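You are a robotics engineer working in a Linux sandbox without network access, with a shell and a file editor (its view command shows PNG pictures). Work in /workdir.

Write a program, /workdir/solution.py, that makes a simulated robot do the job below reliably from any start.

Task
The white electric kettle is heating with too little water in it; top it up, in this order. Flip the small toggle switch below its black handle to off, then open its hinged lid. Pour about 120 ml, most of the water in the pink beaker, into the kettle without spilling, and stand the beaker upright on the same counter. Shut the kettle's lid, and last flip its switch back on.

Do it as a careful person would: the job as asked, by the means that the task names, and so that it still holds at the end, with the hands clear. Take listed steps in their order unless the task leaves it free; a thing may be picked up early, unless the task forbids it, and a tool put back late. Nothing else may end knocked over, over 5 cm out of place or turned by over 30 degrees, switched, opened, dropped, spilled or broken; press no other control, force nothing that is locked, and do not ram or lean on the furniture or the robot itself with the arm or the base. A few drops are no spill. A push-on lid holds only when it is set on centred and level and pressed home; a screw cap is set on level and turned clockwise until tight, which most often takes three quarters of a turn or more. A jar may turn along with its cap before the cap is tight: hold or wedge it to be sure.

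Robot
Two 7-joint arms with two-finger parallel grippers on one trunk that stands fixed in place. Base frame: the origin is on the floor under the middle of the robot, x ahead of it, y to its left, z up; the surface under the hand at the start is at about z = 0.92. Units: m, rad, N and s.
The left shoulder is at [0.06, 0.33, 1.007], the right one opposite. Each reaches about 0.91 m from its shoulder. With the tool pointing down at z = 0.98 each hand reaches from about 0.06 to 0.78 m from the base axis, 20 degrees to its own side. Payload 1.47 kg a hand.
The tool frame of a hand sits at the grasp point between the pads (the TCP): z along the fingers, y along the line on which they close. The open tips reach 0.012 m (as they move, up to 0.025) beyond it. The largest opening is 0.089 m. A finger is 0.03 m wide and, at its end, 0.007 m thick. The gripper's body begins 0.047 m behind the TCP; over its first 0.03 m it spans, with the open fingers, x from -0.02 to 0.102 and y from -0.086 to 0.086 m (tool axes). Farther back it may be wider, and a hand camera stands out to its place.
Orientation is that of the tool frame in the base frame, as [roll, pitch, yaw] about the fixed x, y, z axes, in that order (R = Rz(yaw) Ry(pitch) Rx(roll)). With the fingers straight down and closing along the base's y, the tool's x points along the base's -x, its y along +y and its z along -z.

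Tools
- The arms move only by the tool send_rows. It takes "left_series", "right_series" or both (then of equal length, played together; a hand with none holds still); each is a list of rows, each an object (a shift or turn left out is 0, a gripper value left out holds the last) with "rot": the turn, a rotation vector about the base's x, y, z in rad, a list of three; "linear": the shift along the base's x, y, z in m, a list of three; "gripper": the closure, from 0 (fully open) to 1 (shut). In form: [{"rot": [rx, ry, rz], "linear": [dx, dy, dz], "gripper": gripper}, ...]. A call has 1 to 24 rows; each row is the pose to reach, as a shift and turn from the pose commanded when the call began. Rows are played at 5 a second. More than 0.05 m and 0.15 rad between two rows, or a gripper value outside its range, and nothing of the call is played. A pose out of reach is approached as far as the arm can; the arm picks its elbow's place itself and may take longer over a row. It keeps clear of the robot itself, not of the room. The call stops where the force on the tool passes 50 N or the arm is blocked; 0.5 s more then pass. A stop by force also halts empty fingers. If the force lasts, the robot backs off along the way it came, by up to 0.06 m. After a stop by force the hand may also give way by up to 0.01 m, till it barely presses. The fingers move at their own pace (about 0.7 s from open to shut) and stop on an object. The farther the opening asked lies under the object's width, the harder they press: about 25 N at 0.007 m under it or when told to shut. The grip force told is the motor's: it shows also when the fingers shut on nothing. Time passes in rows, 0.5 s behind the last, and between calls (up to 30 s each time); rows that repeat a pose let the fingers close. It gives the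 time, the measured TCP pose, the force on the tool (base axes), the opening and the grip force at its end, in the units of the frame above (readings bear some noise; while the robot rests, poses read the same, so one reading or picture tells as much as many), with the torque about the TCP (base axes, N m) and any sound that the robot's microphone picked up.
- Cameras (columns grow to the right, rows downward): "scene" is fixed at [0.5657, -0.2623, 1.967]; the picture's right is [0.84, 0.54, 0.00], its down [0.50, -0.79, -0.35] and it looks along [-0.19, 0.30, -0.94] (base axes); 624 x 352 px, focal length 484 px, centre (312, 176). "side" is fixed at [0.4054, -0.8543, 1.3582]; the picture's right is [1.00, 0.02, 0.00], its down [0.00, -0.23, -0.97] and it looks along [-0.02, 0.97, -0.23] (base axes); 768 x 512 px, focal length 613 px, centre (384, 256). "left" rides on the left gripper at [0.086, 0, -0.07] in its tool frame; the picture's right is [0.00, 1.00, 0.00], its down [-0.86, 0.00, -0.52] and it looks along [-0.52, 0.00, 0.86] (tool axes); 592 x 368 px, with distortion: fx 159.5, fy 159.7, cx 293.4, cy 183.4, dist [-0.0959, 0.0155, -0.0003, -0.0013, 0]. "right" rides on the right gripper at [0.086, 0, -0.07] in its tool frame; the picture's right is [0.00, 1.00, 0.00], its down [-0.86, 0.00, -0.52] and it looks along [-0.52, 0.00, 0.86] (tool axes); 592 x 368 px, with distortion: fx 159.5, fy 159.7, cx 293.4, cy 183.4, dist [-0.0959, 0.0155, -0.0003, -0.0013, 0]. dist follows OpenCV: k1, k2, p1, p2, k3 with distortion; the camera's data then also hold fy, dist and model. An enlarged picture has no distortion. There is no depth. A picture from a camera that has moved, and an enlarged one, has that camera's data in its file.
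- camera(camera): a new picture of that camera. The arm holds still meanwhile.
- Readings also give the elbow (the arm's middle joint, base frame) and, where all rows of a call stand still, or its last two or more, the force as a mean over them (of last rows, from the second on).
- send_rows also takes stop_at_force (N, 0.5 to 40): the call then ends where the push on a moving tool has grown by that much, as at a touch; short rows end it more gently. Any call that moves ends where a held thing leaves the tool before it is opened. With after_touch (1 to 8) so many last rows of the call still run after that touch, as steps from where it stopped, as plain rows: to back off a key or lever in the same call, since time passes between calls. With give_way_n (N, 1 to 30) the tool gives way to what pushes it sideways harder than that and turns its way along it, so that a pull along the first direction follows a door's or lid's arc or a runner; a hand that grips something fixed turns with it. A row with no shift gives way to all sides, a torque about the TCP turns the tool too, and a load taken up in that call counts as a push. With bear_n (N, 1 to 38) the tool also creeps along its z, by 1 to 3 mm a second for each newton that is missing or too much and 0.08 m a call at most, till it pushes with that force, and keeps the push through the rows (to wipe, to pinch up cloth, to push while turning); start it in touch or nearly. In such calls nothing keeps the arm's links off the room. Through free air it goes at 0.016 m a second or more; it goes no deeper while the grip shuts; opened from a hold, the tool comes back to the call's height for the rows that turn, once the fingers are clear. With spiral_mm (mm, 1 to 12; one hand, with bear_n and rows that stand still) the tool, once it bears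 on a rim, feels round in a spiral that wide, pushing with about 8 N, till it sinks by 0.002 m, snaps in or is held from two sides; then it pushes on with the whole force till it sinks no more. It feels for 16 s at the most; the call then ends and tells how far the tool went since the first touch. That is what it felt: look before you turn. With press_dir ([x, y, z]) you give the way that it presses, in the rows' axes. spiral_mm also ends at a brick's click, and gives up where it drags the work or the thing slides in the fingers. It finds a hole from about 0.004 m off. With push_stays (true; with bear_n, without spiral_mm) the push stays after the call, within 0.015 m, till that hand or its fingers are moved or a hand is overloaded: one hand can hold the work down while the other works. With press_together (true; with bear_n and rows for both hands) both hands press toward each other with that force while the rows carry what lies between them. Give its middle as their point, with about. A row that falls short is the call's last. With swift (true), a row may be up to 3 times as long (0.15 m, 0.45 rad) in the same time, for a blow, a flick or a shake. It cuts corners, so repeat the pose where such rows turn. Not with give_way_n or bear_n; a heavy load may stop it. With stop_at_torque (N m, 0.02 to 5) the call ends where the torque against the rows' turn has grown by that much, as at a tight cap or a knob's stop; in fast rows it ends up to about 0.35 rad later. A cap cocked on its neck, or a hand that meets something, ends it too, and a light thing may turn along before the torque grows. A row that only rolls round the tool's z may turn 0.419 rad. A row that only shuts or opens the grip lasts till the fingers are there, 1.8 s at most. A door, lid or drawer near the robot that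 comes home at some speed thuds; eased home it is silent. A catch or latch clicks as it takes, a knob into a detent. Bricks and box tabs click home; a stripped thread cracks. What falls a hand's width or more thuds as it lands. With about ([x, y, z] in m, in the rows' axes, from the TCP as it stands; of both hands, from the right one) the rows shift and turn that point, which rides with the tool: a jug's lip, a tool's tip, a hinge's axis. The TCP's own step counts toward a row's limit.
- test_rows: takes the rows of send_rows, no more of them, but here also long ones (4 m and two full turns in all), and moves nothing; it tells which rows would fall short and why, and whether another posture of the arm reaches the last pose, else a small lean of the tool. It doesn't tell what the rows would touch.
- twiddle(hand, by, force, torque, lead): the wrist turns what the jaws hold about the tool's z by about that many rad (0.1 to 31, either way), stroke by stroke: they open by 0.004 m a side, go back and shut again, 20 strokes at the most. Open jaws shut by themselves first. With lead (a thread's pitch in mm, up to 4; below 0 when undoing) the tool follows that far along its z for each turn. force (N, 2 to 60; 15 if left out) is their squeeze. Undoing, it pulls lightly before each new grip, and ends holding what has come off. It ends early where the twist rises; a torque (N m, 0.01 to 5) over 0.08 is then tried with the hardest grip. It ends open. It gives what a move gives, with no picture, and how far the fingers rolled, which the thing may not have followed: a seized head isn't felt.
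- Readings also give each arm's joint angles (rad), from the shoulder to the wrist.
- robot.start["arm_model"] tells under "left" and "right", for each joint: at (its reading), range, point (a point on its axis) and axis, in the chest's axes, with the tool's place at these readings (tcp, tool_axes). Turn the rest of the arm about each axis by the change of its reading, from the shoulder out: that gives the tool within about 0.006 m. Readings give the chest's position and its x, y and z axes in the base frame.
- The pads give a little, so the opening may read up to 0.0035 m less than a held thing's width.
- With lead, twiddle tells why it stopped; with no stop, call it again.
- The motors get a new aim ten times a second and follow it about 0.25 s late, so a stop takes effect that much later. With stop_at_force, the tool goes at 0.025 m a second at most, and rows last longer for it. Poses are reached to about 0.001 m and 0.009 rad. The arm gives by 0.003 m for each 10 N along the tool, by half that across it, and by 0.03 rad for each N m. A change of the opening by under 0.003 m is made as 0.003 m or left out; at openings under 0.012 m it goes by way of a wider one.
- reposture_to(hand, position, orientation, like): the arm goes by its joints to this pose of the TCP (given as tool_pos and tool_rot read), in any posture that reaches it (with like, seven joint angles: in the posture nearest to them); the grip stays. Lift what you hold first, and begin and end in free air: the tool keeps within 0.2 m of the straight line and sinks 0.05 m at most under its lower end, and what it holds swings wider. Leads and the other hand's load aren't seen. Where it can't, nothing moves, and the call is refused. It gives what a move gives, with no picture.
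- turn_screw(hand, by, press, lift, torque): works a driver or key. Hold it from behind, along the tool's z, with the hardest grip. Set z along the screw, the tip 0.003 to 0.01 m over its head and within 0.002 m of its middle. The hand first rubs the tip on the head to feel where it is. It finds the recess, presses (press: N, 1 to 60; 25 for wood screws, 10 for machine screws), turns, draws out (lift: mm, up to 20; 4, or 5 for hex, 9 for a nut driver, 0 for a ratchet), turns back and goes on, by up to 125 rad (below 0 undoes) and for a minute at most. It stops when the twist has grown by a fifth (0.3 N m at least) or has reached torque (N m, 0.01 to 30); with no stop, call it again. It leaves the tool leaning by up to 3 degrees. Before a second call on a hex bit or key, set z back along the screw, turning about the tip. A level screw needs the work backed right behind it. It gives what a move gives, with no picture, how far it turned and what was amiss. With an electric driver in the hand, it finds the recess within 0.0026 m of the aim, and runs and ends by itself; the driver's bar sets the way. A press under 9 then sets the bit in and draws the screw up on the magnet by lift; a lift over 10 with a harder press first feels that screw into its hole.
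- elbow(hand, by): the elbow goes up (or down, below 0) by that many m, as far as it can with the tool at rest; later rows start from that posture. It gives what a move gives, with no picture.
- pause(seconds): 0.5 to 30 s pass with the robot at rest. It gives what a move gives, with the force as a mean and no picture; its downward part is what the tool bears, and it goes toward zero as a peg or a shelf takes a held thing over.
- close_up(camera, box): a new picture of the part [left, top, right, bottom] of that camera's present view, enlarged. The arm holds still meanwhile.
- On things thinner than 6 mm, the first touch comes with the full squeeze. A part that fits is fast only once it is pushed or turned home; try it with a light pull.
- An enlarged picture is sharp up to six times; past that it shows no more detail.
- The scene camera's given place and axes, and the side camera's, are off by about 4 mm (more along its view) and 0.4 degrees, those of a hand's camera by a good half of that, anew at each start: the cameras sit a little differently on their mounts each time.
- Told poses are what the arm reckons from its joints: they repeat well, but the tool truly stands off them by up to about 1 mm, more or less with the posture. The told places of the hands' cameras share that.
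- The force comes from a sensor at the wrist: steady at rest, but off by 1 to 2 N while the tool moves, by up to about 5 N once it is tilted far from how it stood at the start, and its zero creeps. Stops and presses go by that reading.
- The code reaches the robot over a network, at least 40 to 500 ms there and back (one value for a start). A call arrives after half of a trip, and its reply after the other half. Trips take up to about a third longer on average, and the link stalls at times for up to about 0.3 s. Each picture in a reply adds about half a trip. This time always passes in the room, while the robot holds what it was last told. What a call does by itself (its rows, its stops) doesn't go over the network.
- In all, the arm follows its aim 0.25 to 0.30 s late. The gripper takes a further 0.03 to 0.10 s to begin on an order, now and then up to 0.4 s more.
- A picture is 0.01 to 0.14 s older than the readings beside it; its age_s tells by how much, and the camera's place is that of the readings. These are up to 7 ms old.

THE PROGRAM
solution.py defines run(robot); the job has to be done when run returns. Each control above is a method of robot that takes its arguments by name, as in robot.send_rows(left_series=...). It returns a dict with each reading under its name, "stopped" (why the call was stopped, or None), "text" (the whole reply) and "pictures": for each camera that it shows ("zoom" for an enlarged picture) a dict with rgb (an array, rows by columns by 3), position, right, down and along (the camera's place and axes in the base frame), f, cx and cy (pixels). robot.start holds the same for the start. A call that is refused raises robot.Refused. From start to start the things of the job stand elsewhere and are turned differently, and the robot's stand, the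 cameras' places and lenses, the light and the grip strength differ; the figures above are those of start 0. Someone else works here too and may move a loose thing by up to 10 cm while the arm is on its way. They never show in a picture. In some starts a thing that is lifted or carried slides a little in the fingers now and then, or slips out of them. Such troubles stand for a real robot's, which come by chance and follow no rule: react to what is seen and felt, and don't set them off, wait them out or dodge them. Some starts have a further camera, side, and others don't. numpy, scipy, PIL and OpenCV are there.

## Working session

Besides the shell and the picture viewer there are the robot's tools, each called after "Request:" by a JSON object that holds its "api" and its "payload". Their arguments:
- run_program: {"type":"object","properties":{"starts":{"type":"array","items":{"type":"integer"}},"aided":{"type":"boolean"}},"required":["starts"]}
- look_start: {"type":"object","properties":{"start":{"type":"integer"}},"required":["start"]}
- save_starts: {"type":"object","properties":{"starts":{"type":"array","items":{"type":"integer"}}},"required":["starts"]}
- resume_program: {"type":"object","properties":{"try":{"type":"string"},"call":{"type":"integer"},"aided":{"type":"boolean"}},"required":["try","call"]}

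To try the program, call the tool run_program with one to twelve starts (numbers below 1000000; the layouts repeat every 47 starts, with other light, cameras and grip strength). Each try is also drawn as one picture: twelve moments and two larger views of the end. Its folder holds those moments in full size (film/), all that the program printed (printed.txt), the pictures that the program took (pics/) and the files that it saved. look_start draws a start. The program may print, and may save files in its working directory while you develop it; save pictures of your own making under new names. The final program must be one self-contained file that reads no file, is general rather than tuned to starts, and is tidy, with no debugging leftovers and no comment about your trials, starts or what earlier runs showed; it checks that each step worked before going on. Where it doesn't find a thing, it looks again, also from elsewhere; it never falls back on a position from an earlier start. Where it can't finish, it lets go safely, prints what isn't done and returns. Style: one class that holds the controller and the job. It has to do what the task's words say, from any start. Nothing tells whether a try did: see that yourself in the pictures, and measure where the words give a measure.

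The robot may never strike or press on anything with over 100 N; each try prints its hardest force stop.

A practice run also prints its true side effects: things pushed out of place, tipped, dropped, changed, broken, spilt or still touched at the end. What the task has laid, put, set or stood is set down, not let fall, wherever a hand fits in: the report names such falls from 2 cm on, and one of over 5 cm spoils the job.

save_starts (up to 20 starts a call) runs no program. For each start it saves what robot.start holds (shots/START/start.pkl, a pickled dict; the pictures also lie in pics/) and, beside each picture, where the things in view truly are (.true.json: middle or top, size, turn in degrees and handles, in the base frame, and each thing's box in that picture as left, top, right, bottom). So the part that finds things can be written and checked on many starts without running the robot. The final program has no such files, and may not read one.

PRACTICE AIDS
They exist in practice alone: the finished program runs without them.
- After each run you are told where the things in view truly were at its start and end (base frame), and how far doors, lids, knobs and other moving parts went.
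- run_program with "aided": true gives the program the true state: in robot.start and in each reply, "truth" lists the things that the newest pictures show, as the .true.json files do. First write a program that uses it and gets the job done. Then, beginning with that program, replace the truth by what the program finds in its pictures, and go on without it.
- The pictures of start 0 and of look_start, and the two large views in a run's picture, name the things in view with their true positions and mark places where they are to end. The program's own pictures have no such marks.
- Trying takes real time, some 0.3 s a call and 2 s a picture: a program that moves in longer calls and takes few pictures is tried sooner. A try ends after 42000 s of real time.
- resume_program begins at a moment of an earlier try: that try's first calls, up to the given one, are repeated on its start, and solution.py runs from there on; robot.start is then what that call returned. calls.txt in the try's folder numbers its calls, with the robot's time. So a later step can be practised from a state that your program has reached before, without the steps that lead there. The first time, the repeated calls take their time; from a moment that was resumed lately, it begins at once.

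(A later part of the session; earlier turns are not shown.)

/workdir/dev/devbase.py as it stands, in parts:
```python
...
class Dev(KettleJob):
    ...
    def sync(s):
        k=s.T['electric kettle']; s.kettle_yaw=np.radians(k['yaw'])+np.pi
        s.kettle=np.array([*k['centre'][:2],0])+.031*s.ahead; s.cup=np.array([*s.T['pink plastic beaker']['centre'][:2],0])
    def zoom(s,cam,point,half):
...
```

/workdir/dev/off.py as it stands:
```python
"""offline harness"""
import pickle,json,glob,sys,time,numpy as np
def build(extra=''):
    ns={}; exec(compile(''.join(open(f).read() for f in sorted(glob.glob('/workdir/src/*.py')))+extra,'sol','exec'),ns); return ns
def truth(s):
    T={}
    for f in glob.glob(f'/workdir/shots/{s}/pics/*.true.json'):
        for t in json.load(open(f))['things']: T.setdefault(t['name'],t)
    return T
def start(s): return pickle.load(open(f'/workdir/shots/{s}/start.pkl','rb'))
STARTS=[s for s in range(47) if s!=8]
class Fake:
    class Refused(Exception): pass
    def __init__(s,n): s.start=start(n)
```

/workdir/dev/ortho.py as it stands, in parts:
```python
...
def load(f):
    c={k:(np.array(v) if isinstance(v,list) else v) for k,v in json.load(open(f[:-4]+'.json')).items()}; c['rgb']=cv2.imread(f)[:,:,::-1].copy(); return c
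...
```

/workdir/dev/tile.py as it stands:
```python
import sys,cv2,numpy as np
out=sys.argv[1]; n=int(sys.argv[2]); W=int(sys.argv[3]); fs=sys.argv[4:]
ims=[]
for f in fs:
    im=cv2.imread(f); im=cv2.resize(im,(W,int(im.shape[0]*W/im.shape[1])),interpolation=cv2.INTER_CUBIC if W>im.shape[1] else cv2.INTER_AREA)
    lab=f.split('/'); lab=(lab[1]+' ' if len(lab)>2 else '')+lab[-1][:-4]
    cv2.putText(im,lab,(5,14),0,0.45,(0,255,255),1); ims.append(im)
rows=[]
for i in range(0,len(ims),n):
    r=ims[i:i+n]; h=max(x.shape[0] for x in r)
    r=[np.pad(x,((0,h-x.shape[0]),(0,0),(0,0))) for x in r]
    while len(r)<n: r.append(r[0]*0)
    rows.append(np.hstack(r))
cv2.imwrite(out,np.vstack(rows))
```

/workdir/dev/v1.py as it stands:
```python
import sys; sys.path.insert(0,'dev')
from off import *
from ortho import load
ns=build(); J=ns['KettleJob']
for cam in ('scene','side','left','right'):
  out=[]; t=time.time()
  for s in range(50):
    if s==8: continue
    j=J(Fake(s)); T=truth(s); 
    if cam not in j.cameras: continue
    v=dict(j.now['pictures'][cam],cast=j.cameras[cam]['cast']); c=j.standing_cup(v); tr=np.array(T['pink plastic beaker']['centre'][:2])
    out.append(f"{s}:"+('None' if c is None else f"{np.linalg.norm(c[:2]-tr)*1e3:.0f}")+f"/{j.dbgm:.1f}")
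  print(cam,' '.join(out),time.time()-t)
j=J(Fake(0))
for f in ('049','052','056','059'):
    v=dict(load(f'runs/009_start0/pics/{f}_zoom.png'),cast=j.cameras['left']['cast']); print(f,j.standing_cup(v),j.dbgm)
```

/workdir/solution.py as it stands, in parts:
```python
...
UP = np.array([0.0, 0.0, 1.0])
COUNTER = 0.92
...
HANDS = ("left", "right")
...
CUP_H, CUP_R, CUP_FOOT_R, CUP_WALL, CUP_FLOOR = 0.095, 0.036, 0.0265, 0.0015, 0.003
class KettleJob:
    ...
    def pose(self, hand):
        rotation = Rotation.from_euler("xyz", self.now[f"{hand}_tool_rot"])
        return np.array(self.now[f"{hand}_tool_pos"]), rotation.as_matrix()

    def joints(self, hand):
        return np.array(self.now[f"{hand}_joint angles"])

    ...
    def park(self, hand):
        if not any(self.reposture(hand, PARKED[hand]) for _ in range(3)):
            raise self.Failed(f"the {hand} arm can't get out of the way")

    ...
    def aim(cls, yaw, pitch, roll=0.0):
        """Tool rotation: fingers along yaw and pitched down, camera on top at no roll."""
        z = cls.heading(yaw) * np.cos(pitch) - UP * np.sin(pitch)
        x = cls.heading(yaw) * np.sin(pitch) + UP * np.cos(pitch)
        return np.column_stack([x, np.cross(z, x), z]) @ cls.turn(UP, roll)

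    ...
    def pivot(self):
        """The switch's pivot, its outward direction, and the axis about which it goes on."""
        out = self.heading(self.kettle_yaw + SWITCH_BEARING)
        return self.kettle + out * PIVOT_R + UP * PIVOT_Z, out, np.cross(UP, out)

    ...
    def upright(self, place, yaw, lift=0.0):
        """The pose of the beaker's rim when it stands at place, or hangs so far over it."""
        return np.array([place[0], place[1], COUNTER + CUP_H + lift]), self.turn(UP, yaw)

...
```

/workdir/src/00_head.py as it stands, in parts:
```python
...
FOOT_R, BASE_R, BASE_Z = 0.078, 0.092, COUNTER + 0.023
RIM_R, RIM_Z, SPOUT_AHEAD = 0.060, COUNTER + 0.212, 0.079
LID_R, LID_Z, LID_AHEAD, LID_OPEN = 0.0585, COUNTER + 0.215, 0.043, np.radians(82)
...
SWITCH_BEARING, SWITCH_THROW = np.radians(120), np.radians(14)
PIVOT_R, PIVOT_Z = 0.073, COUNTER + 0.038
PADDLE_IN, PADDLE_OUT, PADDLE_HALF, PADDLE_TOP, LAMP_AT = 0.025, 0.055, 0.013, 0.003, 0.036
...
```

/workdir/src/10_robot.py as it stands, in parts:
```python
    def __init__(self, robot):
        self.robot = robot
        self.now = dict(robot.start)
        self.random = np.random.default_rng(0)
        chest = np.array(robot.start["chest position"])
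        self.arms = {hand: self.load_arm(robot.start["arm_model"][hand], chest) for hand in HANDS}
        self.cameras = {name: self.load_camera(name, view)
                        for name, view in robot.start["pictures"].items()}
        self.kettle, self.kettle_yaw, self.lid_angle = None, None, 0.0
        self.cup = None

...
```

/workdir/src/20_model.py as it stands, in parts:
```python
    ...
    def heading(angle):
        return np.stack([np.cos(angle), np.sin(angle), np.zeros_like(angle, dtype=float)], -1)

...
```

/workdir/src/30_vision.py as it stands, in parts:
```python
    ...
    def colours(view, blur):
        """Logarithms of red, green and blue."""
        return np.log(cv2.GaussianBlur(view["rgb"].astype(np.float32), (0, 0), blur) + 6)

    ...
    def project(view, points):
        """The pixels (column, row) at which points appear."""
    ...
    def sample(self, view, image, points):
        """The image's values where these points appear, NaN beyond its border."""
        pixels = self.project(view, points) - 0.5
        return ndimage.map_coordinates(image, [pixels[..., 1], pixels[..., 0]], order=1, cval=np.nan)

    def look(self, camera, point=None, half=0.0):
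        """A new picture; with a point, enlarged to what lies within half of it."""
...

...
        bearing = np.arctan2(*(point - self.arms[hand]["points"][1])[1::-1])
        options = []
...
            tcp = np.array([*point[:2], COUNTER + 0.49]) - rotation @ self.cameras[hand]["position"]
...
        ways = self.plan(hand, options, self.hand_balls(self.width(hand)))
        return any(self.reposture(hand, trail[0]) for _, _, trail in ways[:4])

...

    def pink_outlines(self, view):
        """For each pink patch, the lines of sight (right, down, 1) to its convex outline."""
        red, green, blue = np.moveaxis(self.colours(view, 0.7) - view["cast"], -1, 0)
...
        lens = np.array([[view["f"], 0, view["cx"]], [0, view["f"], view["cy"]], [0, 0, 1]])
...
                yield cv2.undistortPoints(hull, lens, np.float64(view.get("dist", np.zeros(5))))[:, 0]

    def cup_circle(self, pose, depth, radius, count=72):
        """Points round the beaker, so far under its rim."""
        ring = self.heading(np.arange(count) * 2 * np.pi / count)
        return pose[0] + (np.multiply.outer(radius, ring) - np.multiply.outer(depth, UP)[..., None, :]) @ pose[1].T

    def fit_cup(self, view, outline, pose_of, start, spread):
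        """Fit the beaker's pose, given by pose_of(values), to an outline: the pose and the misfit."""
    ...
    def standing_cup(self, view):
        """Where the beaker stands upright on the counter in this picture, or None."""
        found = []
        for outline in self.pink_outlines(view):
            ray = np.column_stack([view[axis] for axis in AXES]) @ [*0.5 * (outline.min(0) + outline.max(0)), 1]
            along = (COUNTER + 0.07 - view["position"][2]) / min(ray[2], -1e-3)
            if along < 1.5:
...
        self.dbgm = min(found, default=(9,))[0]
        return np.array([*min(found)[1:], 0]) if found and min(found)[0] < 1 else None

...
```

View /workdir/dev/m.png

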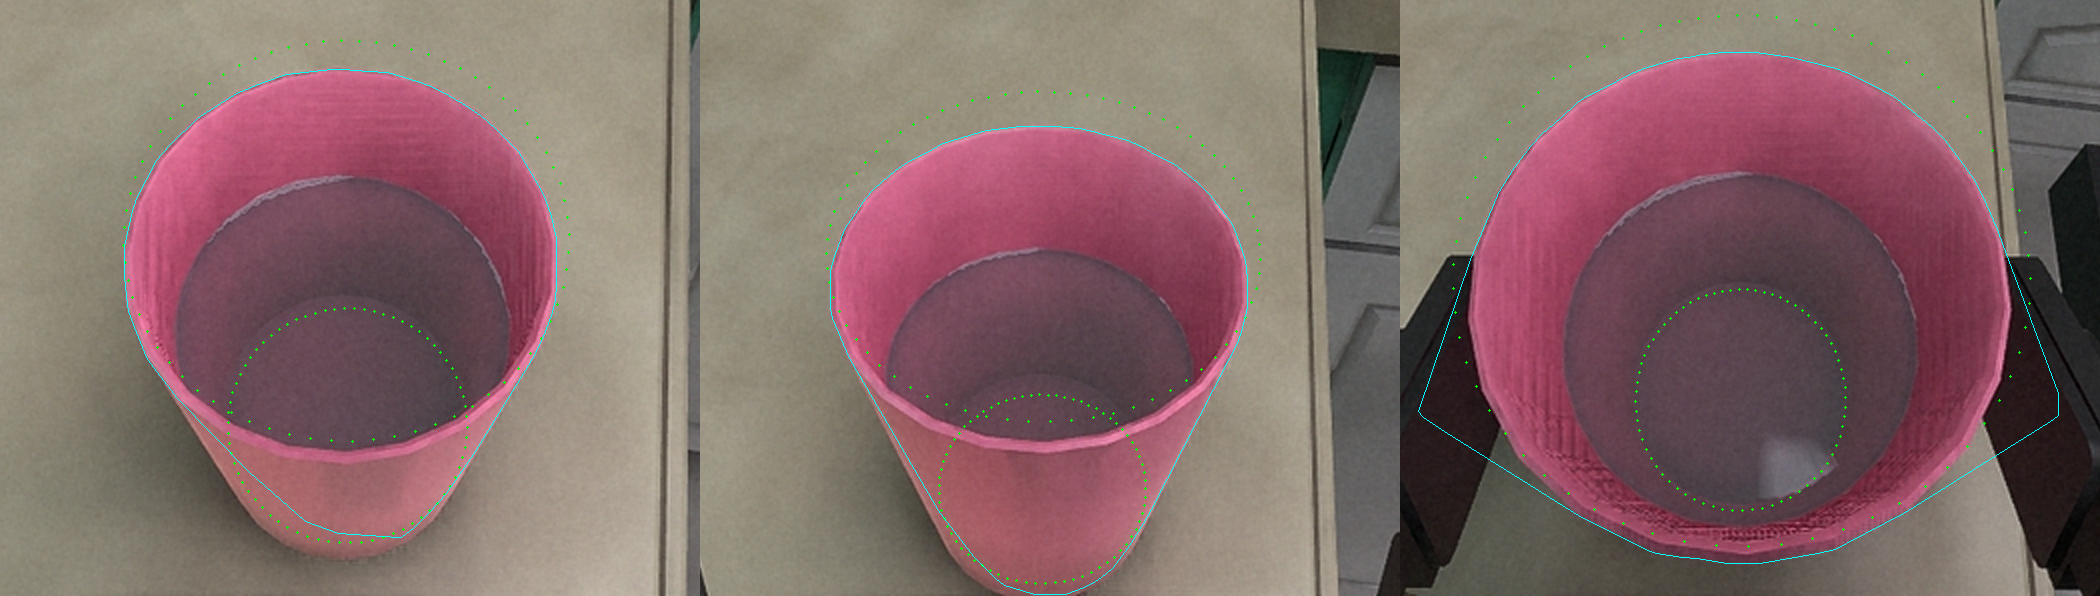

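```bash
cd /workdir; python - <<'E'
f='/workdir/src/30_vision.py'
s=open(f).read()
a=s.index('    def pink_outlines'); b=s.index('    def cup_circle')
s=s[:a]+'''    def pink_outlines(self, view):
        """For each pink patch, the lines of sight (right, down, 1) to its convex outline."""
        red, green, blue = np.moveaxis(self.colours(view, 0.7) - view["cast"], -1, 0)
        pink = np.minimum(red - green, 3 * (blue - green)) > 0.25
        rosy, glow = np.minimum(red - green, 3 * (blue - green) + 0.25) > 0.25, np.exp(red) - np.exp(green)
        patches, _ = ndimage.label(cv2.morphologyEx(np.uint8(pink), cv2.MORPH_CLOSE, np.ones((3, 3))))
        lens = np.array([[view["f"], 0, view["cx"]], [0, view["f"], view["cy"]], [0, 0, 1]])
        sizes = np.bincount(patches.ravel())
        for label in [label for label in np.argsort(-sizes) if label and sizes[label] > 30][:6]:
            patch = patches == label
            bright = rosy & (glow > 0.42 * np.percentile(glow[patch], 85))  # not its gleam on the fingers
            parts, _ = ndimage.label(bright)
            shares = np.bincount(parts[patch & bright], minlength=2)
            pixels = np.argwhere(np.isin(parts, np.flatnonzero(shares > 0.1 * shares.max())))
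            if len(pixels) > 20:
                hull = cv2.convexHull(np.float32(pixels[:, ::-1] + 0.5))
                yield cv2.undistortPoints(hull, lens, np.float64(view.get("dist", np.zeros(5))))[:, 0]

'''+s[b:]
s=s.replace('''                pose, misfit = self.fit_cup(view, outline, lambda place: self.upright(place, 0),
                                            (view["position"] + along * ray)[:2], np.array([0.1, 0.1]))
                found.append((misfit, *pose[0][:2]))
''','''                pose, misfit = self.fit_cup(view, outline, lambda place: self.upright(place, 0, place[2]),
                                            (view["position"] + along * ray) * (1 - UP), [0.1, 0.1, 0.002])
                found.append((misfit + abs(pose[0][2] - COUNTER - CUP_H) / 0.03, *pose[0][:2]))
''')
s=s.replace('''    def peer(self, hand, point):
        """Take the hand's camera over this point. False if there is no way."""''','''    def peer(self, hand, point, askew=0.0):
        """Take the hand's camera over this point, turned about so far. False if there is no way."""''')
s=s.replace('''        for askew, pitch in itertools.product(np.radians([-25, 0, 25]), np.radians([45, 55])):
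            rotation = self.aim(bearing + askew, pitch)''','''        for share, pitch in itertools.product((1.0, 0.75, 0.5), np.radians([40, 55])):
            rotation = self.aim(bearing + share * askew, pitch)''').replace('options.append((abs(askew) - pitch, [(tcp, rotation)], None))','options.append((-2 * share - 0.5 * pitch, [(tcp, rotation)], None))')
open(f,'w').write(s)
E
python dev/v1.py
cat > dev/e7.py <<'E'
    def go(s):
        rad=np.radians; s.sync()
        for h in HANDS: s.park(h)
        s.look('scene')
        for h in HANDS:
            for a in (-45,45):
                p=s.kettle+.11*s.pivot[1]
                ok=s.peer(h,p,rad(a)); print(h,a,ok,s.now['time_s'],s.now[h+'_tool_pos'],np.degrees(s.now[h+'_tool_rot']).round(),s.joints(h).round(1))
                if ok: s.look(h,s.kettle+UP*1.05+.03*s.pivot[1],.125)
            s.park(h)
def run(robot): Dev(robot).go()
E
cat src/*.py dev/devbase.py dev/e7.py > solution.py
```

```text
scene 0:None/1.2 1:4/0.3 2:17/1.0 3:1/0.5 4:None/2.4 5:None/1.2 6:3/0.2 7:None/1.3 9:12/0.8 10:7/0.5 11:None/2.7 12:13/0.8 13:6/0.7 14:10/0.4 15:None/1.0 16:4/0.6 17:None/1.8 18:10/0.5 19:None/1.1 20:None/2.4 21:None/1.0 22:5/0.9 23:None/1.1 24:None/2.6 25:None/2.3 26:3/0.2 27:None/1.3 28:11/0.8 29:7/0.8 30:4/0.5 31:0/0.9 32:10/0.9 33:23/0.8 34:None/1.3 35:None/1.6 36:6/0.4 37:None/1.1 38:None/2.8 39:6/0.8 40:5/0.2 41:None/1.1 42:None/1.2 43:None/3.6 44:None/1.2 45:10/0.3 46:4/0.6 47:4/0.5 48:11/0.2 49:6/0.5 3.816019058227539
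side 0:2/0.2 1:3/0.2 2:11/0.4 3:6/0.3 4:7/0.3 5:6/0.5 6:5/0.3 7:8/0.4 9:12/0.6 10:23/0.7 11:10/0.3 12:12/0.5 13:1/0.4 14:2/0.3 15:4/0.2 16:5/0.3 17:10/0.4 18:7/0.3 19:5/0.4 20:19/0.6 21:8/0.3 22:7/0.6 23:7/0.5 24:6/0.4 25:4/0.3 26:4/0.3 27:19/0.5 28:12/0.3 29:7/0.2 30:5/0.2 31:4/0.2 32:9/0.2 33:15/0.5 34:9/0.2 35:5/0.1 36:5/0.4 37:9/0.2 38:8/0.5 39:11/0.3 40:13/0.3 41:3/0.4 42:5/0.2 43:16/0.4 44:10/0.4 45:2/0.5 46:14/0.5 47:3/0.3 48:16/0.6 49:13/0.4 3.2348380088806152
left 0:7/0.5 1:11/0.6 2:6/0.5 3:6/0.5 4:7/0.4 5:10/0.3 6:8/0.3 7:3/0.5 9:4/0.3 10:3/0.5 11:0/0.1 12:5/0.3 13:2/0.3 14:2/0.6 15:12/0.5 16:7/0.3 17:5/0.3 18:5/0.3 19:7/0.3 20:10/0.2 21:6/0.3 22:4/0.3 23:8/0.3 24:4/0.3 25:10/0.4 26:7/0.3 27:14/0.5 28:6/0.2 29:11/0.5 30:4/0.4 31:3/0.3 32:12/0.6 33:4/0.3 34:7/0.3 35:6/0.4 36:5/0.3 37:11/0.3 38:7/0.3 39:14/0.5 40:5/0.2 41:8/0.6 42:16/0.7 43:16/0.4 44:12/0.7 45:2/0.4 46:7/0.4 47:10/0.5 48:10/0.2 49:8/0.3 3.113571882247925
right 0:2/0.1 1:3/0.2 2:1/0.1 3:4/0.4 4:3/0.5 5:8/0.4 6:5/0.2 7:1/0.2 9:1/0.1 10:4/0.1 11:3/0.3 12:3/0.1 13:3/0.2 14:4/0.1 15:8/0.4 16:1/0.3 17:8/0.6 18:2/0.1 19:1/0.3 20:5/0.3 21:2/0.3 22:8/0.4 23:3/0.1 24:6/0.3 25:10/0.4 26:6/0.2 27:7/0.3 28:1/0.7 29:3/0.2 30:4/0.3 31:3/0.2 32:3/0.2 33:4/0.4 34:3/0.4 35:6/0.3 36:5/0.2 37:3/0.2 38:6/0.3 39:2/0.2 40:6/0.3 41:7/0.3 42:5/0.3 43:9/0.4 44:8/0.2 45:0/0.2 46:1/0.2 47:2/0.2 48:4/0.3 49:3/0.3 3.753021717071533
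049 [ 0.36274254 -0.22414131  0.        ] 0.33312898981558176
052 [ 0.3624909  -0.22355024  0.        ] 0.2919674708354578
056 [ 0.36196551 -0.22369618  0.        ] 0.29381810750056864
059 [ 0.36150907 -0.22389104  0.        ] 0.29261832961554685
```

Request:
{"api": "run_program", "payload": {"starts": [0,2,7,21], "aided": true}}

```text
start 0: the program ran to its end; ended at 28 s after 18 calls; force stops 0; side effects: none; picture: runs/012_start0/film.png
truly, at the start (base frame, m): electric kettle switch middle [0.564, 0.013, 0.949], turned to 14.0 degrees (shut 0.0, open 14.0); electric kettle lid middle [0.661, 0.065, 1.135], turned to -0.0 degrees (shut 0.0, open 82.0); pink plastic beaker middle [0.362, -0.225, 0.968], turned -80.0 degrees; electric kettle middle [0.66, 0.037, 1.034], turned -90.0 degrees; street counter top [0.4, 0.2, 0.92], turned 90.0 degrees; bread roll middle [0.396, 0.168, 0.944]; bread roll middle [0.401, 0.095, 0.944]; enamel plate middle [0.4, 0.13, 0.929], turned 90.0 degrees
truly, at the end (base frame, m): electric kettle switch middle [0.564, 0.013, 0.949], turned to 14.0 degrees (shut 0.0, open 14.0); electric kettle lid middle [0.661, 0.065, 1.135], turned to -0.0 degrees (shut 0.0, open 82.0); pink plastic beaker middle [0.362, -0.225, 0.968], turned -80.0 degrees; electric kettle middle [0.66, 0.037, 1.034], turned -90.0 degrees; street counter top [0.4, 0.2, 0.92], turned 90.0 degrees
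truly, parts that move: electric kettle switch turns from 0 (shut) to 14 (open) degrees: 14 at the start, 14 to 14 on the way, 14 at the end; electric kettle lid turns from 0 (shut) to 82 (open) degrees: -0 at the start, -0 to -0 on the way, -0 at the end; lowest louvre of the street window turns from 0 (shut) to 70 (open) degrees: 35 at the start, 35 to 35 on the way, 35 at the end; second louvre of the street window turns from 0 (shut) to 70 (open) degrees: 35 at the start, 35 to 35 on the way, 35 at the end; sandwich press switch turns from -7 (shut) to 7 (open) degrees: -7 at the start, -7 to -7 on the way, -7 at the end
left -45 True 11.9 [0.5599, 0.0428, 1.3035] [-180.  -35.  -77.] [ 0.2  0.3  0.2  0.9  0.4  1.6 -0.9]
left 45 True 15.9 [0.535, 0.0082, 1.3047] [180. -35.  13.] [ 0.5  0.3  0.5  0.9 -0.7  1.7  1. ]
right -45 True 21.1 [0.5353, 0.0185, 1.3038] [-180.  -35.  -11.] [ 1.   0.4 -0.4  0.7 -0.3  1.6  0.8]
right 45 True 25.8 [0.5589, -0.0164, 1.3041] [180. -35.  79.] [ 0.6  0.4 -0.4  0.7  0.8  1.7 -1. ]

start 2: the program ran to its end; ended at 32 s after 18 calls; force stops 0; side effects: none; picture: runs/012_start2/film.png
truly, at the start (base frame, m): electric kettle switch middle [0.564, 0.013, 0.949], turned to 14.0 degrees (shut 0.0, open 14.0); electric kettle lid middle [0.661, 0.065, 1.135], turned to -0.0 degrees (shut 0.0, open 82.0); pink plastic beaker middle [0.449, -0.164, 0.968], turned 140.0 degrees; electric kettle middle [0.66, 0.037, 1.034], turned -90.0 degrees; street counter top [0.4, 0.2, 0.92], turned 90.0 degrees; bread roll middle [0.401, 0.095, 0.944]; bread roll middle [0.396, 0.168, 0.944]; enamel plate middle [0.4, 0.13, 0.929], turned 90.0 degrees
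truly, at the end (base frame, m): electric kettle switch middle [0.564, 0.013, 0.949], turned to 14.0 degrees (shut 0.0, open 14.0); electric kettle lid middle [0.661, 0.065, 1.135], turned to -0.0 degrees (shut 0.0, open 82.0); pink plastic beaker middle [0.449, -0.164, 0.968], turned 140.0 degrees; electric kettle middle [0.66, 0.037, 1.034], turned -90.0 degrees; street counter top [0.4, 0.2, 0.92], turned 90.0 degrees
truly, parts that move: electric kettle switch turns from 0 (shut) to 14 (open) degrees: 14 at the start, 14 to 14 on the way, 14 at the end; electric kettle lid turns from 0 (shut) to 82 (open) degrees: -0 at the start, -0 to -0 on the way, -0 at the end; lowest louvre of the street window turns from 0 (shut) to 70 (open) degrees: 35 at the start, 35 to 35 on the way, 35 at the end; second louvre of the street window turns from 0 (shut) to 70 (open) degrees: 35 at the start, 35 to 35 on the way, 35 at the end; sandwich press switch turns from -7 (shut) to 7 (open) degrees: -7 at the start, -7 to -7 on the way, -7 at the end
left -45 True 13.9 [0.5557, 0.0432, 1.3049] [180. -35. -77.] [ 0.2  0.3  0.2  0.9  0.4  1.6 -0.9]
left 45 True 19.3 [0.5355, 0.0042, 1.3032] [-180.  -35.   13.] [ 0.6  0.3  0.4  0.8 -0.7  1.7  1. ]
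right -45 True 25.1 [0.5342, 0.0189, 1.3037] [-180.  -35.  -11.] [ 1.   0.4 -0.3  0.8 -0.4  1.6  0.8]
right 45 True 29.7 [0.5594, -0.0174, 1.304] [180. -35.  79.] [ 0.6  0.4 -0.4  0.7  0.7  1.7 -0.9]

start 7: the program ran to its end; ended at 30 s after 19 calls; force stops 0; side effects: none; picture: runs/012_start7/film.png
truly, at the start (base frame, m): electric kettle switch middle [0.564, 0.013, 0.949], turned to 14.0 degrees (shut 0.0, open 14.0); electric kettle lid middle [0.661, 0.065, 1.135], turned to -0.0 degrees (shut 0.0, open 82.0); pink plastic beaker middle [0.321, -0.119, 0.968], turned 89.0 degrees; electric kettle middle [0.66, 0.037, 1.034], turned -90.0 degrees; street counter top [0.4, 0.2, 0.92], turned 90.0 degrees; bread roll middle [0.401, 0.095, 0.944]; bread roll middle [0.396, 0.168, 0.944]; enamel plate middle [0.4, 0.13, 0.929], turned 90.0 degrees
truly, at the end (base frame, m): electric kettle switch middle [0.564, 0.013, 0.949], turned to 14.0 degrees (shut 0.0, open 14.0); electric kettle lid middle [0.661, 0.065, 1.135], turned to -0.0 degrees (shut 0.0, open 82.0); pink plastic beaker middle [0.321, -0.119, 0.968], turned 89.0 degrees; electric kettle middle [0.66, 0.037, 1.034], turned -90.0 degrees; street counter top [0.4, 0.2, 0.92], turned 90.0 degrees
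truly, parts that move: electric kettle switch turns from 0 (shut) to 14 (open) degrees: 14 at the start, 14 to 14 on the way, 14 at the end; electric kettle lid turns from 0 (shut) to 82 (open) degrees: -0 at the start, -0 to -0 on the way, -0 at the end; lowest louvre of the street window turns from 0 (shut) to 70 (open) degrees: 35 at the start, 35 to 35 on the way, 35 at the end; second louvre of the street window turns from 0 (shut) to 70 (open) degrees: 35 at the start, 35 to 35 on the way, 35 at the end; sandwich press switch turns from -7 (shut) to 7 (open) degrees: -7 at the start, -7 to -7 on the way, -7 at the end
left -45 True 13.7 [0.5573, 0.0446, 1.3038] [-180.  -35.  -77.] [ 0.2  0.3  0.2  0.9  0.4  1.6 -0.9]
left 45 True 18.6 [0.5347, 0.0062, 1.3026] [180. -35.  13.] [ 0.5  0.3  0.4  0.9 -0.7  1.7  1. ]
right -45 True 24.0 [0.535, 0.0201, 1.3031] [-180.  -35.  -11.] [ 1.   0.4 -0.3  0.7 -0.4  1.6  0.8]
right 45 True 28.1 [0.5588, -0.0167, 1.3038] [-180.  -35.   79.] [ 0.6  0.4 -0.4  0.7  0.7  1.7 -1. ]

start 21: the program ran to its end; ended at 32 s after 19 calls; force stops 0; side effects: none; picture: runs/012_start21/film.png
truly, at the start (base frame, m): electric kettle switch middle [0.564, 0.013, 0.949], turned to 14.0 degrees (shut 0.0, open 14.0); electric kettle lid middle [0.661, 0.065, 1.135], turned to -0.0 degrees (shut 0.0, open 82.0); pink plastic beaker middle [0.474, -0.054, 0.968], turned -100.0 degrees; electric kettle middle [0.66, 0.037, 1.034], turned -90.0 degrees; street counter top [0.4, 0.2, 0.92], turned 90.0 degrees; bread roll middle [0.396, 0.168, 0.944]; bread roll middle [0.401, 0.095, 0.944]; enamel plate middle [0.4, 0.13, 0.929], turned 90.0 degrees
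truly, at the end (base frame, m): electric kettle switch middle [0.564, 0.013, 0.949], turned to 14.0 degrees (shut 0.0, open 14.0); electric kettle lid middle [0.661, 0.065, 1.135], turned to -0.0 degrees (shut 0.0, open 82.0); pink plastic beaker middle [0.474, -0.054, 0.968], turned -100.0 degrees; electric kettle middle [0.66, 0.037, 1.034], turned -90.0 degrees; street counter top [0.4, 0.2, 0.92], turned 90.0 degrees
truly, parts that move: electric kettle switch turns from 0 (shut) to 14 (open) degrees: 14 at the start, 14 to 14 on the way, 14 at the end; electric kettle lid turns from 0 (shut) to 82 (open) degrees: -0 at the start, -0 to -0 on the way, -0 at the end; sandwich press switch turns from -7 (shut) to 7 (open) degrees: -7 at the start, -7 to -7 on the way, -7 at the end
left -45 True 13.4 [0.5596, 0.0433, 1.3042] [180. -35. -77.] [ 0.2  0.3  0.2  0.8  0.5  1.6 -0.9]
left 45 True 18.4 [0.5347, 0.0076, 1.3046] [180. -35.  13.] [ 0.6  0.3  0.4  0.8 -0.7  1.7  1. ]
right -45 True 25.0 [0.5336, 0.0179, 1.3049] [180. -35. -11.] [ 1.   0.4 -0.3  0.7 -0.4  1.6  0.8]
right 45 True 29.2 [0.5581, -0.0182, 1.3039] [-180.  -35.   79.] [ 0.6  0.4 -0.4  0.7  0.7  1.7 -0.9]
```

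```bash
cd /workdir; python dev/tile.py dev/m.png 4 480 $(ls runs/012_start{0,2,7,21}/pics/*zoom*.png)
```

```text
(no output)
```

View /workdir/dev/m.png

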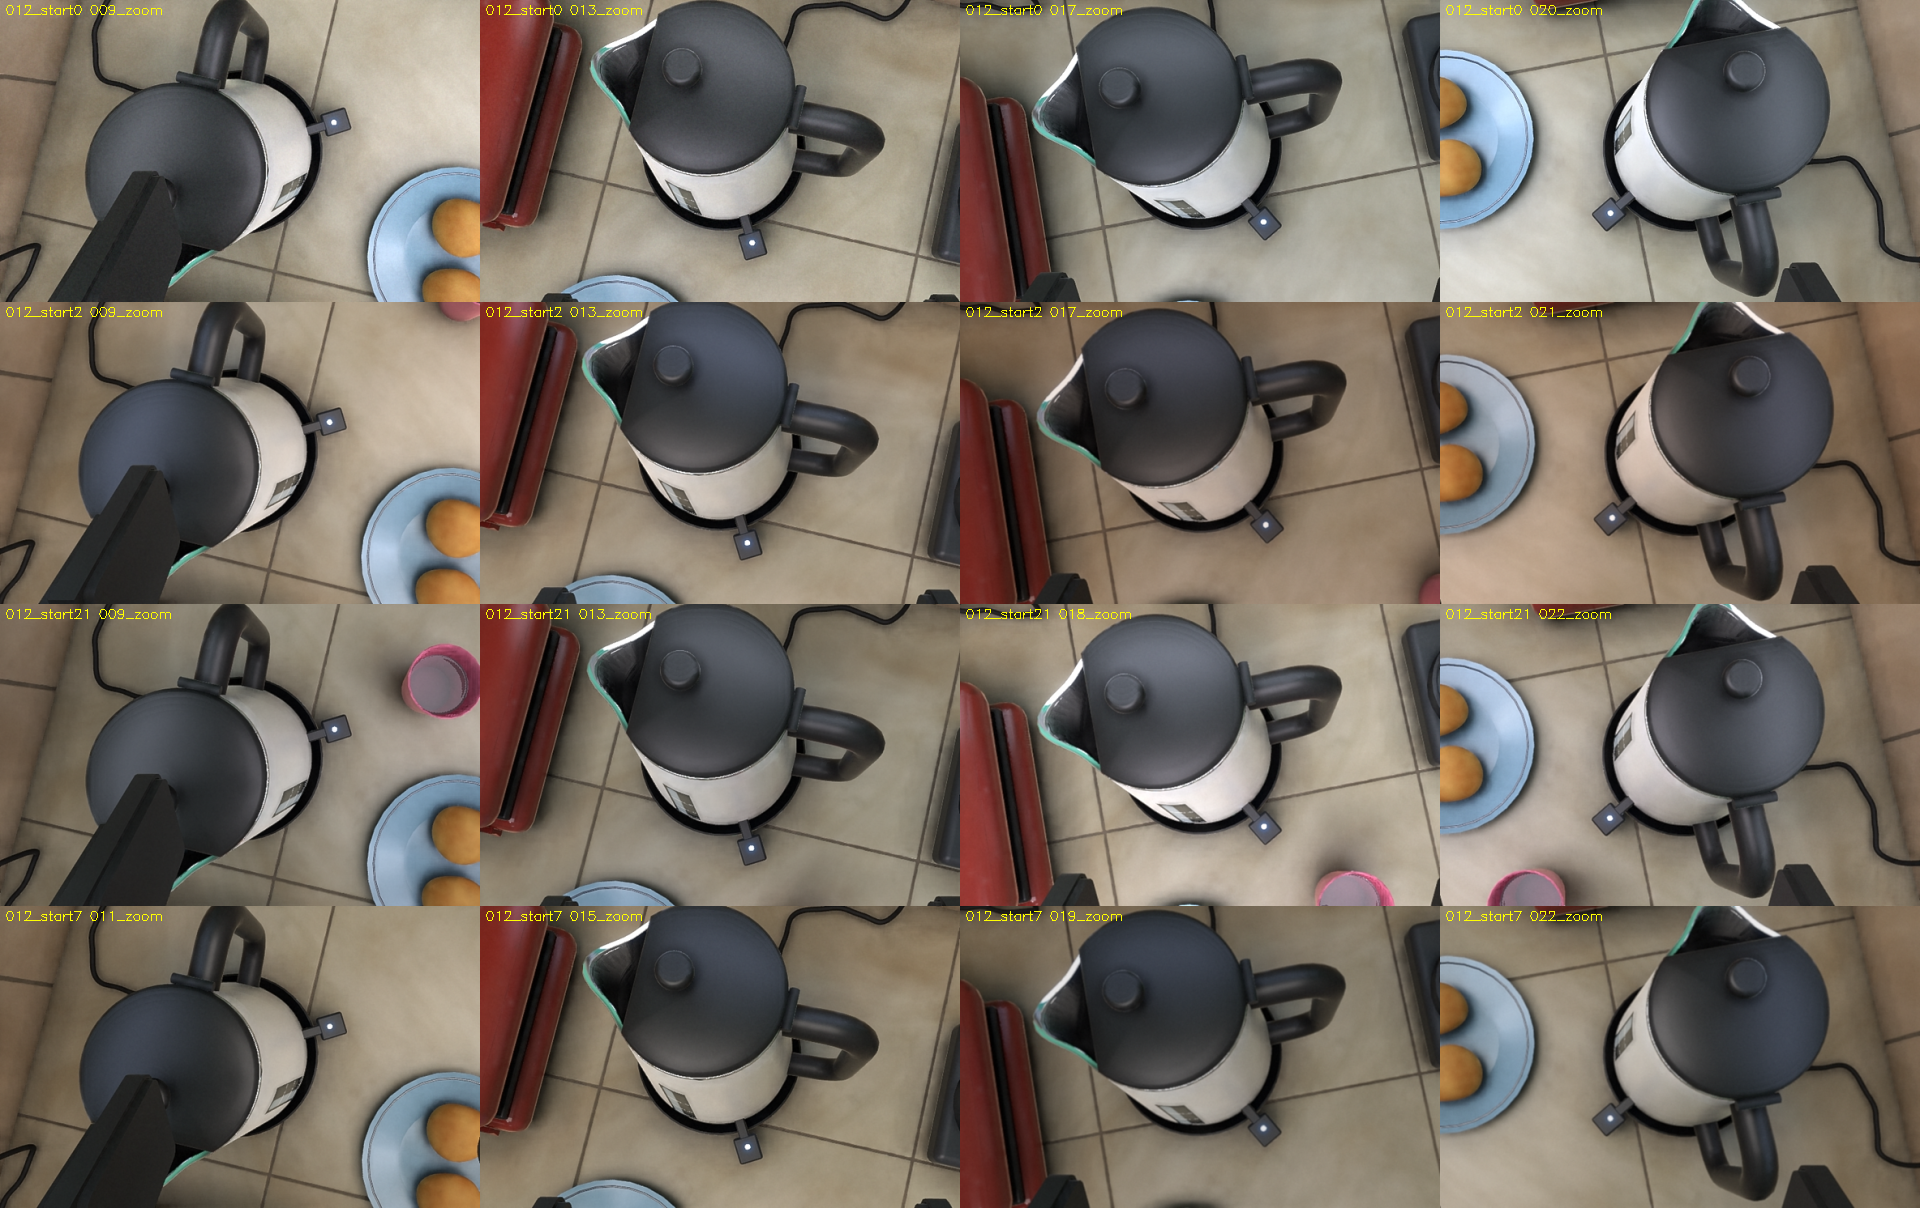

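```bash
cd /workdir; cat > src/35_kettle.py <<'E'
    # ------------------------------------------------------------------ seeing the kettle

    @classmethod
    def kettle_edges(cls):
        """Per dark part, in the kettle's frame: points on its edges, and the way to their dark side."""
        ring = cls.heading(np.radians(np.arange(5, 360, 10)))
        arc = ring[(ring[:, 0] < 0.7) & (ring[:, 0] > -0.93)]
        out, side = cls.heading(SWITCH_BEARING + np.radians([0, 90]))
        x, y, _ = np.eye(3)

        def lines(*edges):
            return (np.vstack([np.linspace(a, b, 5) for a, b, _ in edges]),
                    np.repeat([way for _, _, way in edges], 5, axis=0))

        near, far = (PIVOT_R * out + PIVOT_Z * UP + size * out for size in (PADDLE_IN + 0.006, PADDLE_OUT))
        half = PADDLE_HALF * side
        return {"lid": (LID_R * arc + LID_Z * UP, -arc),
                "foot": (FOOT_R * ring + BASE_Z * UP, ring),
                "base": (BASE_R * ring + (BASE_Z - 0.008) * UP, -ring),
                "handle": lines(*[(-0.075 * x + s * 0.012 * y + (RIM_Z - 0.02) * UP,
                                   -0.105 * x + s * 0.012 * y + (RIM_Z - 0.024) * UP, -s * y) for s in (-1, 1)]),
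                "paddle": lines((near + half, far + half - 0.003 * out, -side),
                                (near - half, far - half - 0.003 * out, side),
                                (far - 0.7 * half, far + 0.7 * half, -out))}

    def contrasts(self, view, shade, places, reach, parts, throw=0.0):
        """How well each part's edges show, for kettles at these places (x, y, z, yaw)."""
        turns = Rotation.from_rotvec(places[:, 3:] * UP).as_matrix()
        eye = ((view["position"] - places[:, :3])[:, None] @ turns)
        scores = []
        for part in parts:
            points, dark = self.edges[part]
            if part == "paddle":
                out = self.heading(SWITCH_BEARING)
                pivot, turn = PIVOT_R * out + PIVOT_Z * UP, self.turn(np.cross(UP, out), throw)
                points = pivot + (points - pivot) @ turn.T
            seen = np.ones((len(places), len(points)), bool)
            for height in np.linspace(BASE_Z + 0.02, RIM_Z, 3) if part in ("foot", "base", "paddle") else []:
                ray = points + (eye - points) * ((height - points[:, 2]) / (eye[..., 2] - points[:, 2]))[..., None]
                seen &= np.hypot(ray[..., 0], ray[..., 1]) > np.interp(height, [BASE_Z, RIM_Z], [FOOT_R, RIM_R])
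            light, black = (self.sample(view, shade, places[:, None, :3] + (points + step * dark) @ turns.transpose(0, 2, 1))
                            for step in (-reach, reach))
            scores.append((np.nan_to_num(np.tanh(1.3 * (light - black))) * seen).sum(1) / np.maximum(seen.sum(1), 8))
        return np.array(scores)

    def shade(self, view, blur):
        """Logarithm of the brightness, blurred by so many m at the kettle's distance."""
        return self.colours(view, max(0.6, blur * view["f"] / (view["position"][2] - COUNTER - 0.1))).mean(-1)

    def fit_kettle(self, view, place, reaches, parts, throw):
        """The place (x, y, z, yaw) near the given one that fits best, and each part's contrast."""
        scale = np.array([1, 1, 1, 10])
        for reach in reaches:
            shade = self.shade(view, 0.5 * reach)
            for step in np.repeat([0.6 * reach, 0.25 * reach, 0.1 * reach], 4):
                places = place + step * scale * np.array(list(itertools.product((0, -1, 1), repeat=4)))
                scores = self.contrasts(view, shade, places, reach, parts, throw)
                best = np.argmax(scores.mean(0) - (places[:, 2] / 0.07) ** 2)
                place = places[best]
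        return place, dict(zip(parts, scores[:, best]))

    def spot_kettle(self, view):
        """The place (x, y, z, yaw) of the shut kettle anywhere in this picture, or None."""
        shade, parts = self.shade(view, 0.003), list(self.edges)
        grid = np.stack(np.meshgrid(np.arange(0.3, 0.95, 0.006), np.arange(-0.5, 0.5, 0.006), 0, 0), -1).squeeze()
        score = self.contrasts(view, shade, grid.reshape(-1, 4), 0.006, parts[:3]).mean(0).reshape(grid.shape[:2])
        peaks = np.argwhere(score == ndimage.maximum_filter(score, 7))
        fits = []
        for peak in sorted(map(tuple, peaks), key=lambda peak: -score[peak])[:4]:
            places = grid[peak] + np.outer(np.radians(range(-180, 180, 3)), [0, 0, 0, 1])
            best = self.contrasts(view, shade, places, 0.006, parts, SWITCH_THROW).mean(0).argmax()
            fits.append(self.fit_kettle(view, places[best], [0.005], parts, SWITCH_THROW))
        self.dbgk = sorted(fits, key=lambda fit: -sum(fit[1].values()))
        place, scores = max(fits, key=lambda fit: sum(fit[1].values()))
        return place if min(scores.values()) > 0.2 and np.mean(list(scores.values())) > 0.4 else None

E
python - <<'E'
f='/workdir/src/10_robot.py'
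s=open(f).read()
s=s.replace('        self.kettle, self.kettle_yaw','        self.edges = self.kettle_edges()\n        self.kettle, self.kettle_yaw',1)
open(f,'w').write(s)
E
cat > dev/v3.py <<'E'
import sys; sys.path.insert(0,'dev')
from off import *
from ortho import load
import cv2
ns=build(); J=ns['KettleJob']; ims=[]; np.set_printoptions(suppress=True,linewidth=160)
for s in (0,2,7,21):
  j=J(Fake(s))
  for i,f in enumerate(sorted(glob.glob(f'runs/012_start{s}/pics/*zoom.png'))):
    v=load(f); p0=np.array([.66,.068,0,np.pi/2]); t=time.time()
    p,sc=j.fit_kettle(v,p0+[.008,-.008,0,.06],[.008,.004,.002],list(j.edges),np.radians(14))
    print(s,i,((p-p0)*[1e3,1e3,1e3,57.3]).round(1),np.round(list(sc.values()),2),round(time.time()-t,2))
    if s==0 and i:
        im=cv2.resize(v['rgb'][:,:,::-1],None,fx=2,fy=2,interpolation=cv2.INTER_CUBIC); R=j.turn([0,0,1],p[3])
        for k,(P,_) in j.edges.items():
            if k=='paddle':
                out=j.heading(np.radians(120)); pv=.073*out+[0,0,.958]; P=pv+(P-pv)@j.turn(np.cross([0,0,1],out),np.radians(14)).T
            for q in j.project(v,p[:3]+P@R.T): cv2.circle(im,(int(q[0]*2),int(q[1]*2)),2,(0,255,0) if k!='base' else (0,0,255),-1)
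        ims.append(im[:,300:1000])
cv2.imwrite('dev/m.png',np.hstack(ims))
E
python dev/v3.py
```

```text
0 0 [-0.2  1.9 -3.4  0.1] [0.71 0.87 0.55 0.76 0.56] 0.13
0 1 [-0.6 -0.6 -4.6  0.1] [0.62 0.84 0.55 0.74 0.54] 0.13
0 2 [1.4 2.5 3.3 0.5] [0.68 0.88 0.55 0.74 0.54] 0.12
0 3 [-0.6  1.9  2.9  0.5] [0.57 0.9  0.51 0.7  0.54] 0.12
2 0 [ 2.2 -3.  -3.9  0. ] [0.68 0.88 0.47 0.79 0.52] 0.13
2 1 [ 1.8 -1.1 -3.3 -0.2] [0.46 0.88 0.47 0.75 0.49] 0.13
2 2 [ 0.8 -1.4  1.4  0.5] [0.69 0.81 0.55 0.79 0.49] 0.12
2 3 [2.2 0.6 2.1 0.6] [0.62 0.85 0.54 0.74 0.5 ] 0.13
7 0 [ 0.4  0.5 -4.3  0. ] [0.72 0.85 0.53 0.78 0.54] 0.12
7 1 [-1.2  0.6 -3.9 -0.3] [0.53 0.88 0.52 0.76 0.51] 0.12
7 2 [0.3 0.3 2.7 0.1] [0.7  0.82 0.52 0.78 0.45] 0.12
7 3 [-0.2  0.8  4.7  0.2] [0.67 0.84 0.53 0.74 0.47] 0.12
21 0 [-0.4  2.8 -2.8  0.3] [0.64 0.86 0.59 0.78 0.56] 0.13
21 1 [ 0.2  0.9 -3.   0.5] [0.56 0.86 0.51 0.77 0.51] 0.12
21 2 [ 1.8  0.3 -2.8  0.6] [0.67 0.87 0.46 0.79 0.46] 0.12
21 3 [ 1.   1.3 -3.   0.2] [0.56 0.85 0.47 0.72 0.49] 0.13
```

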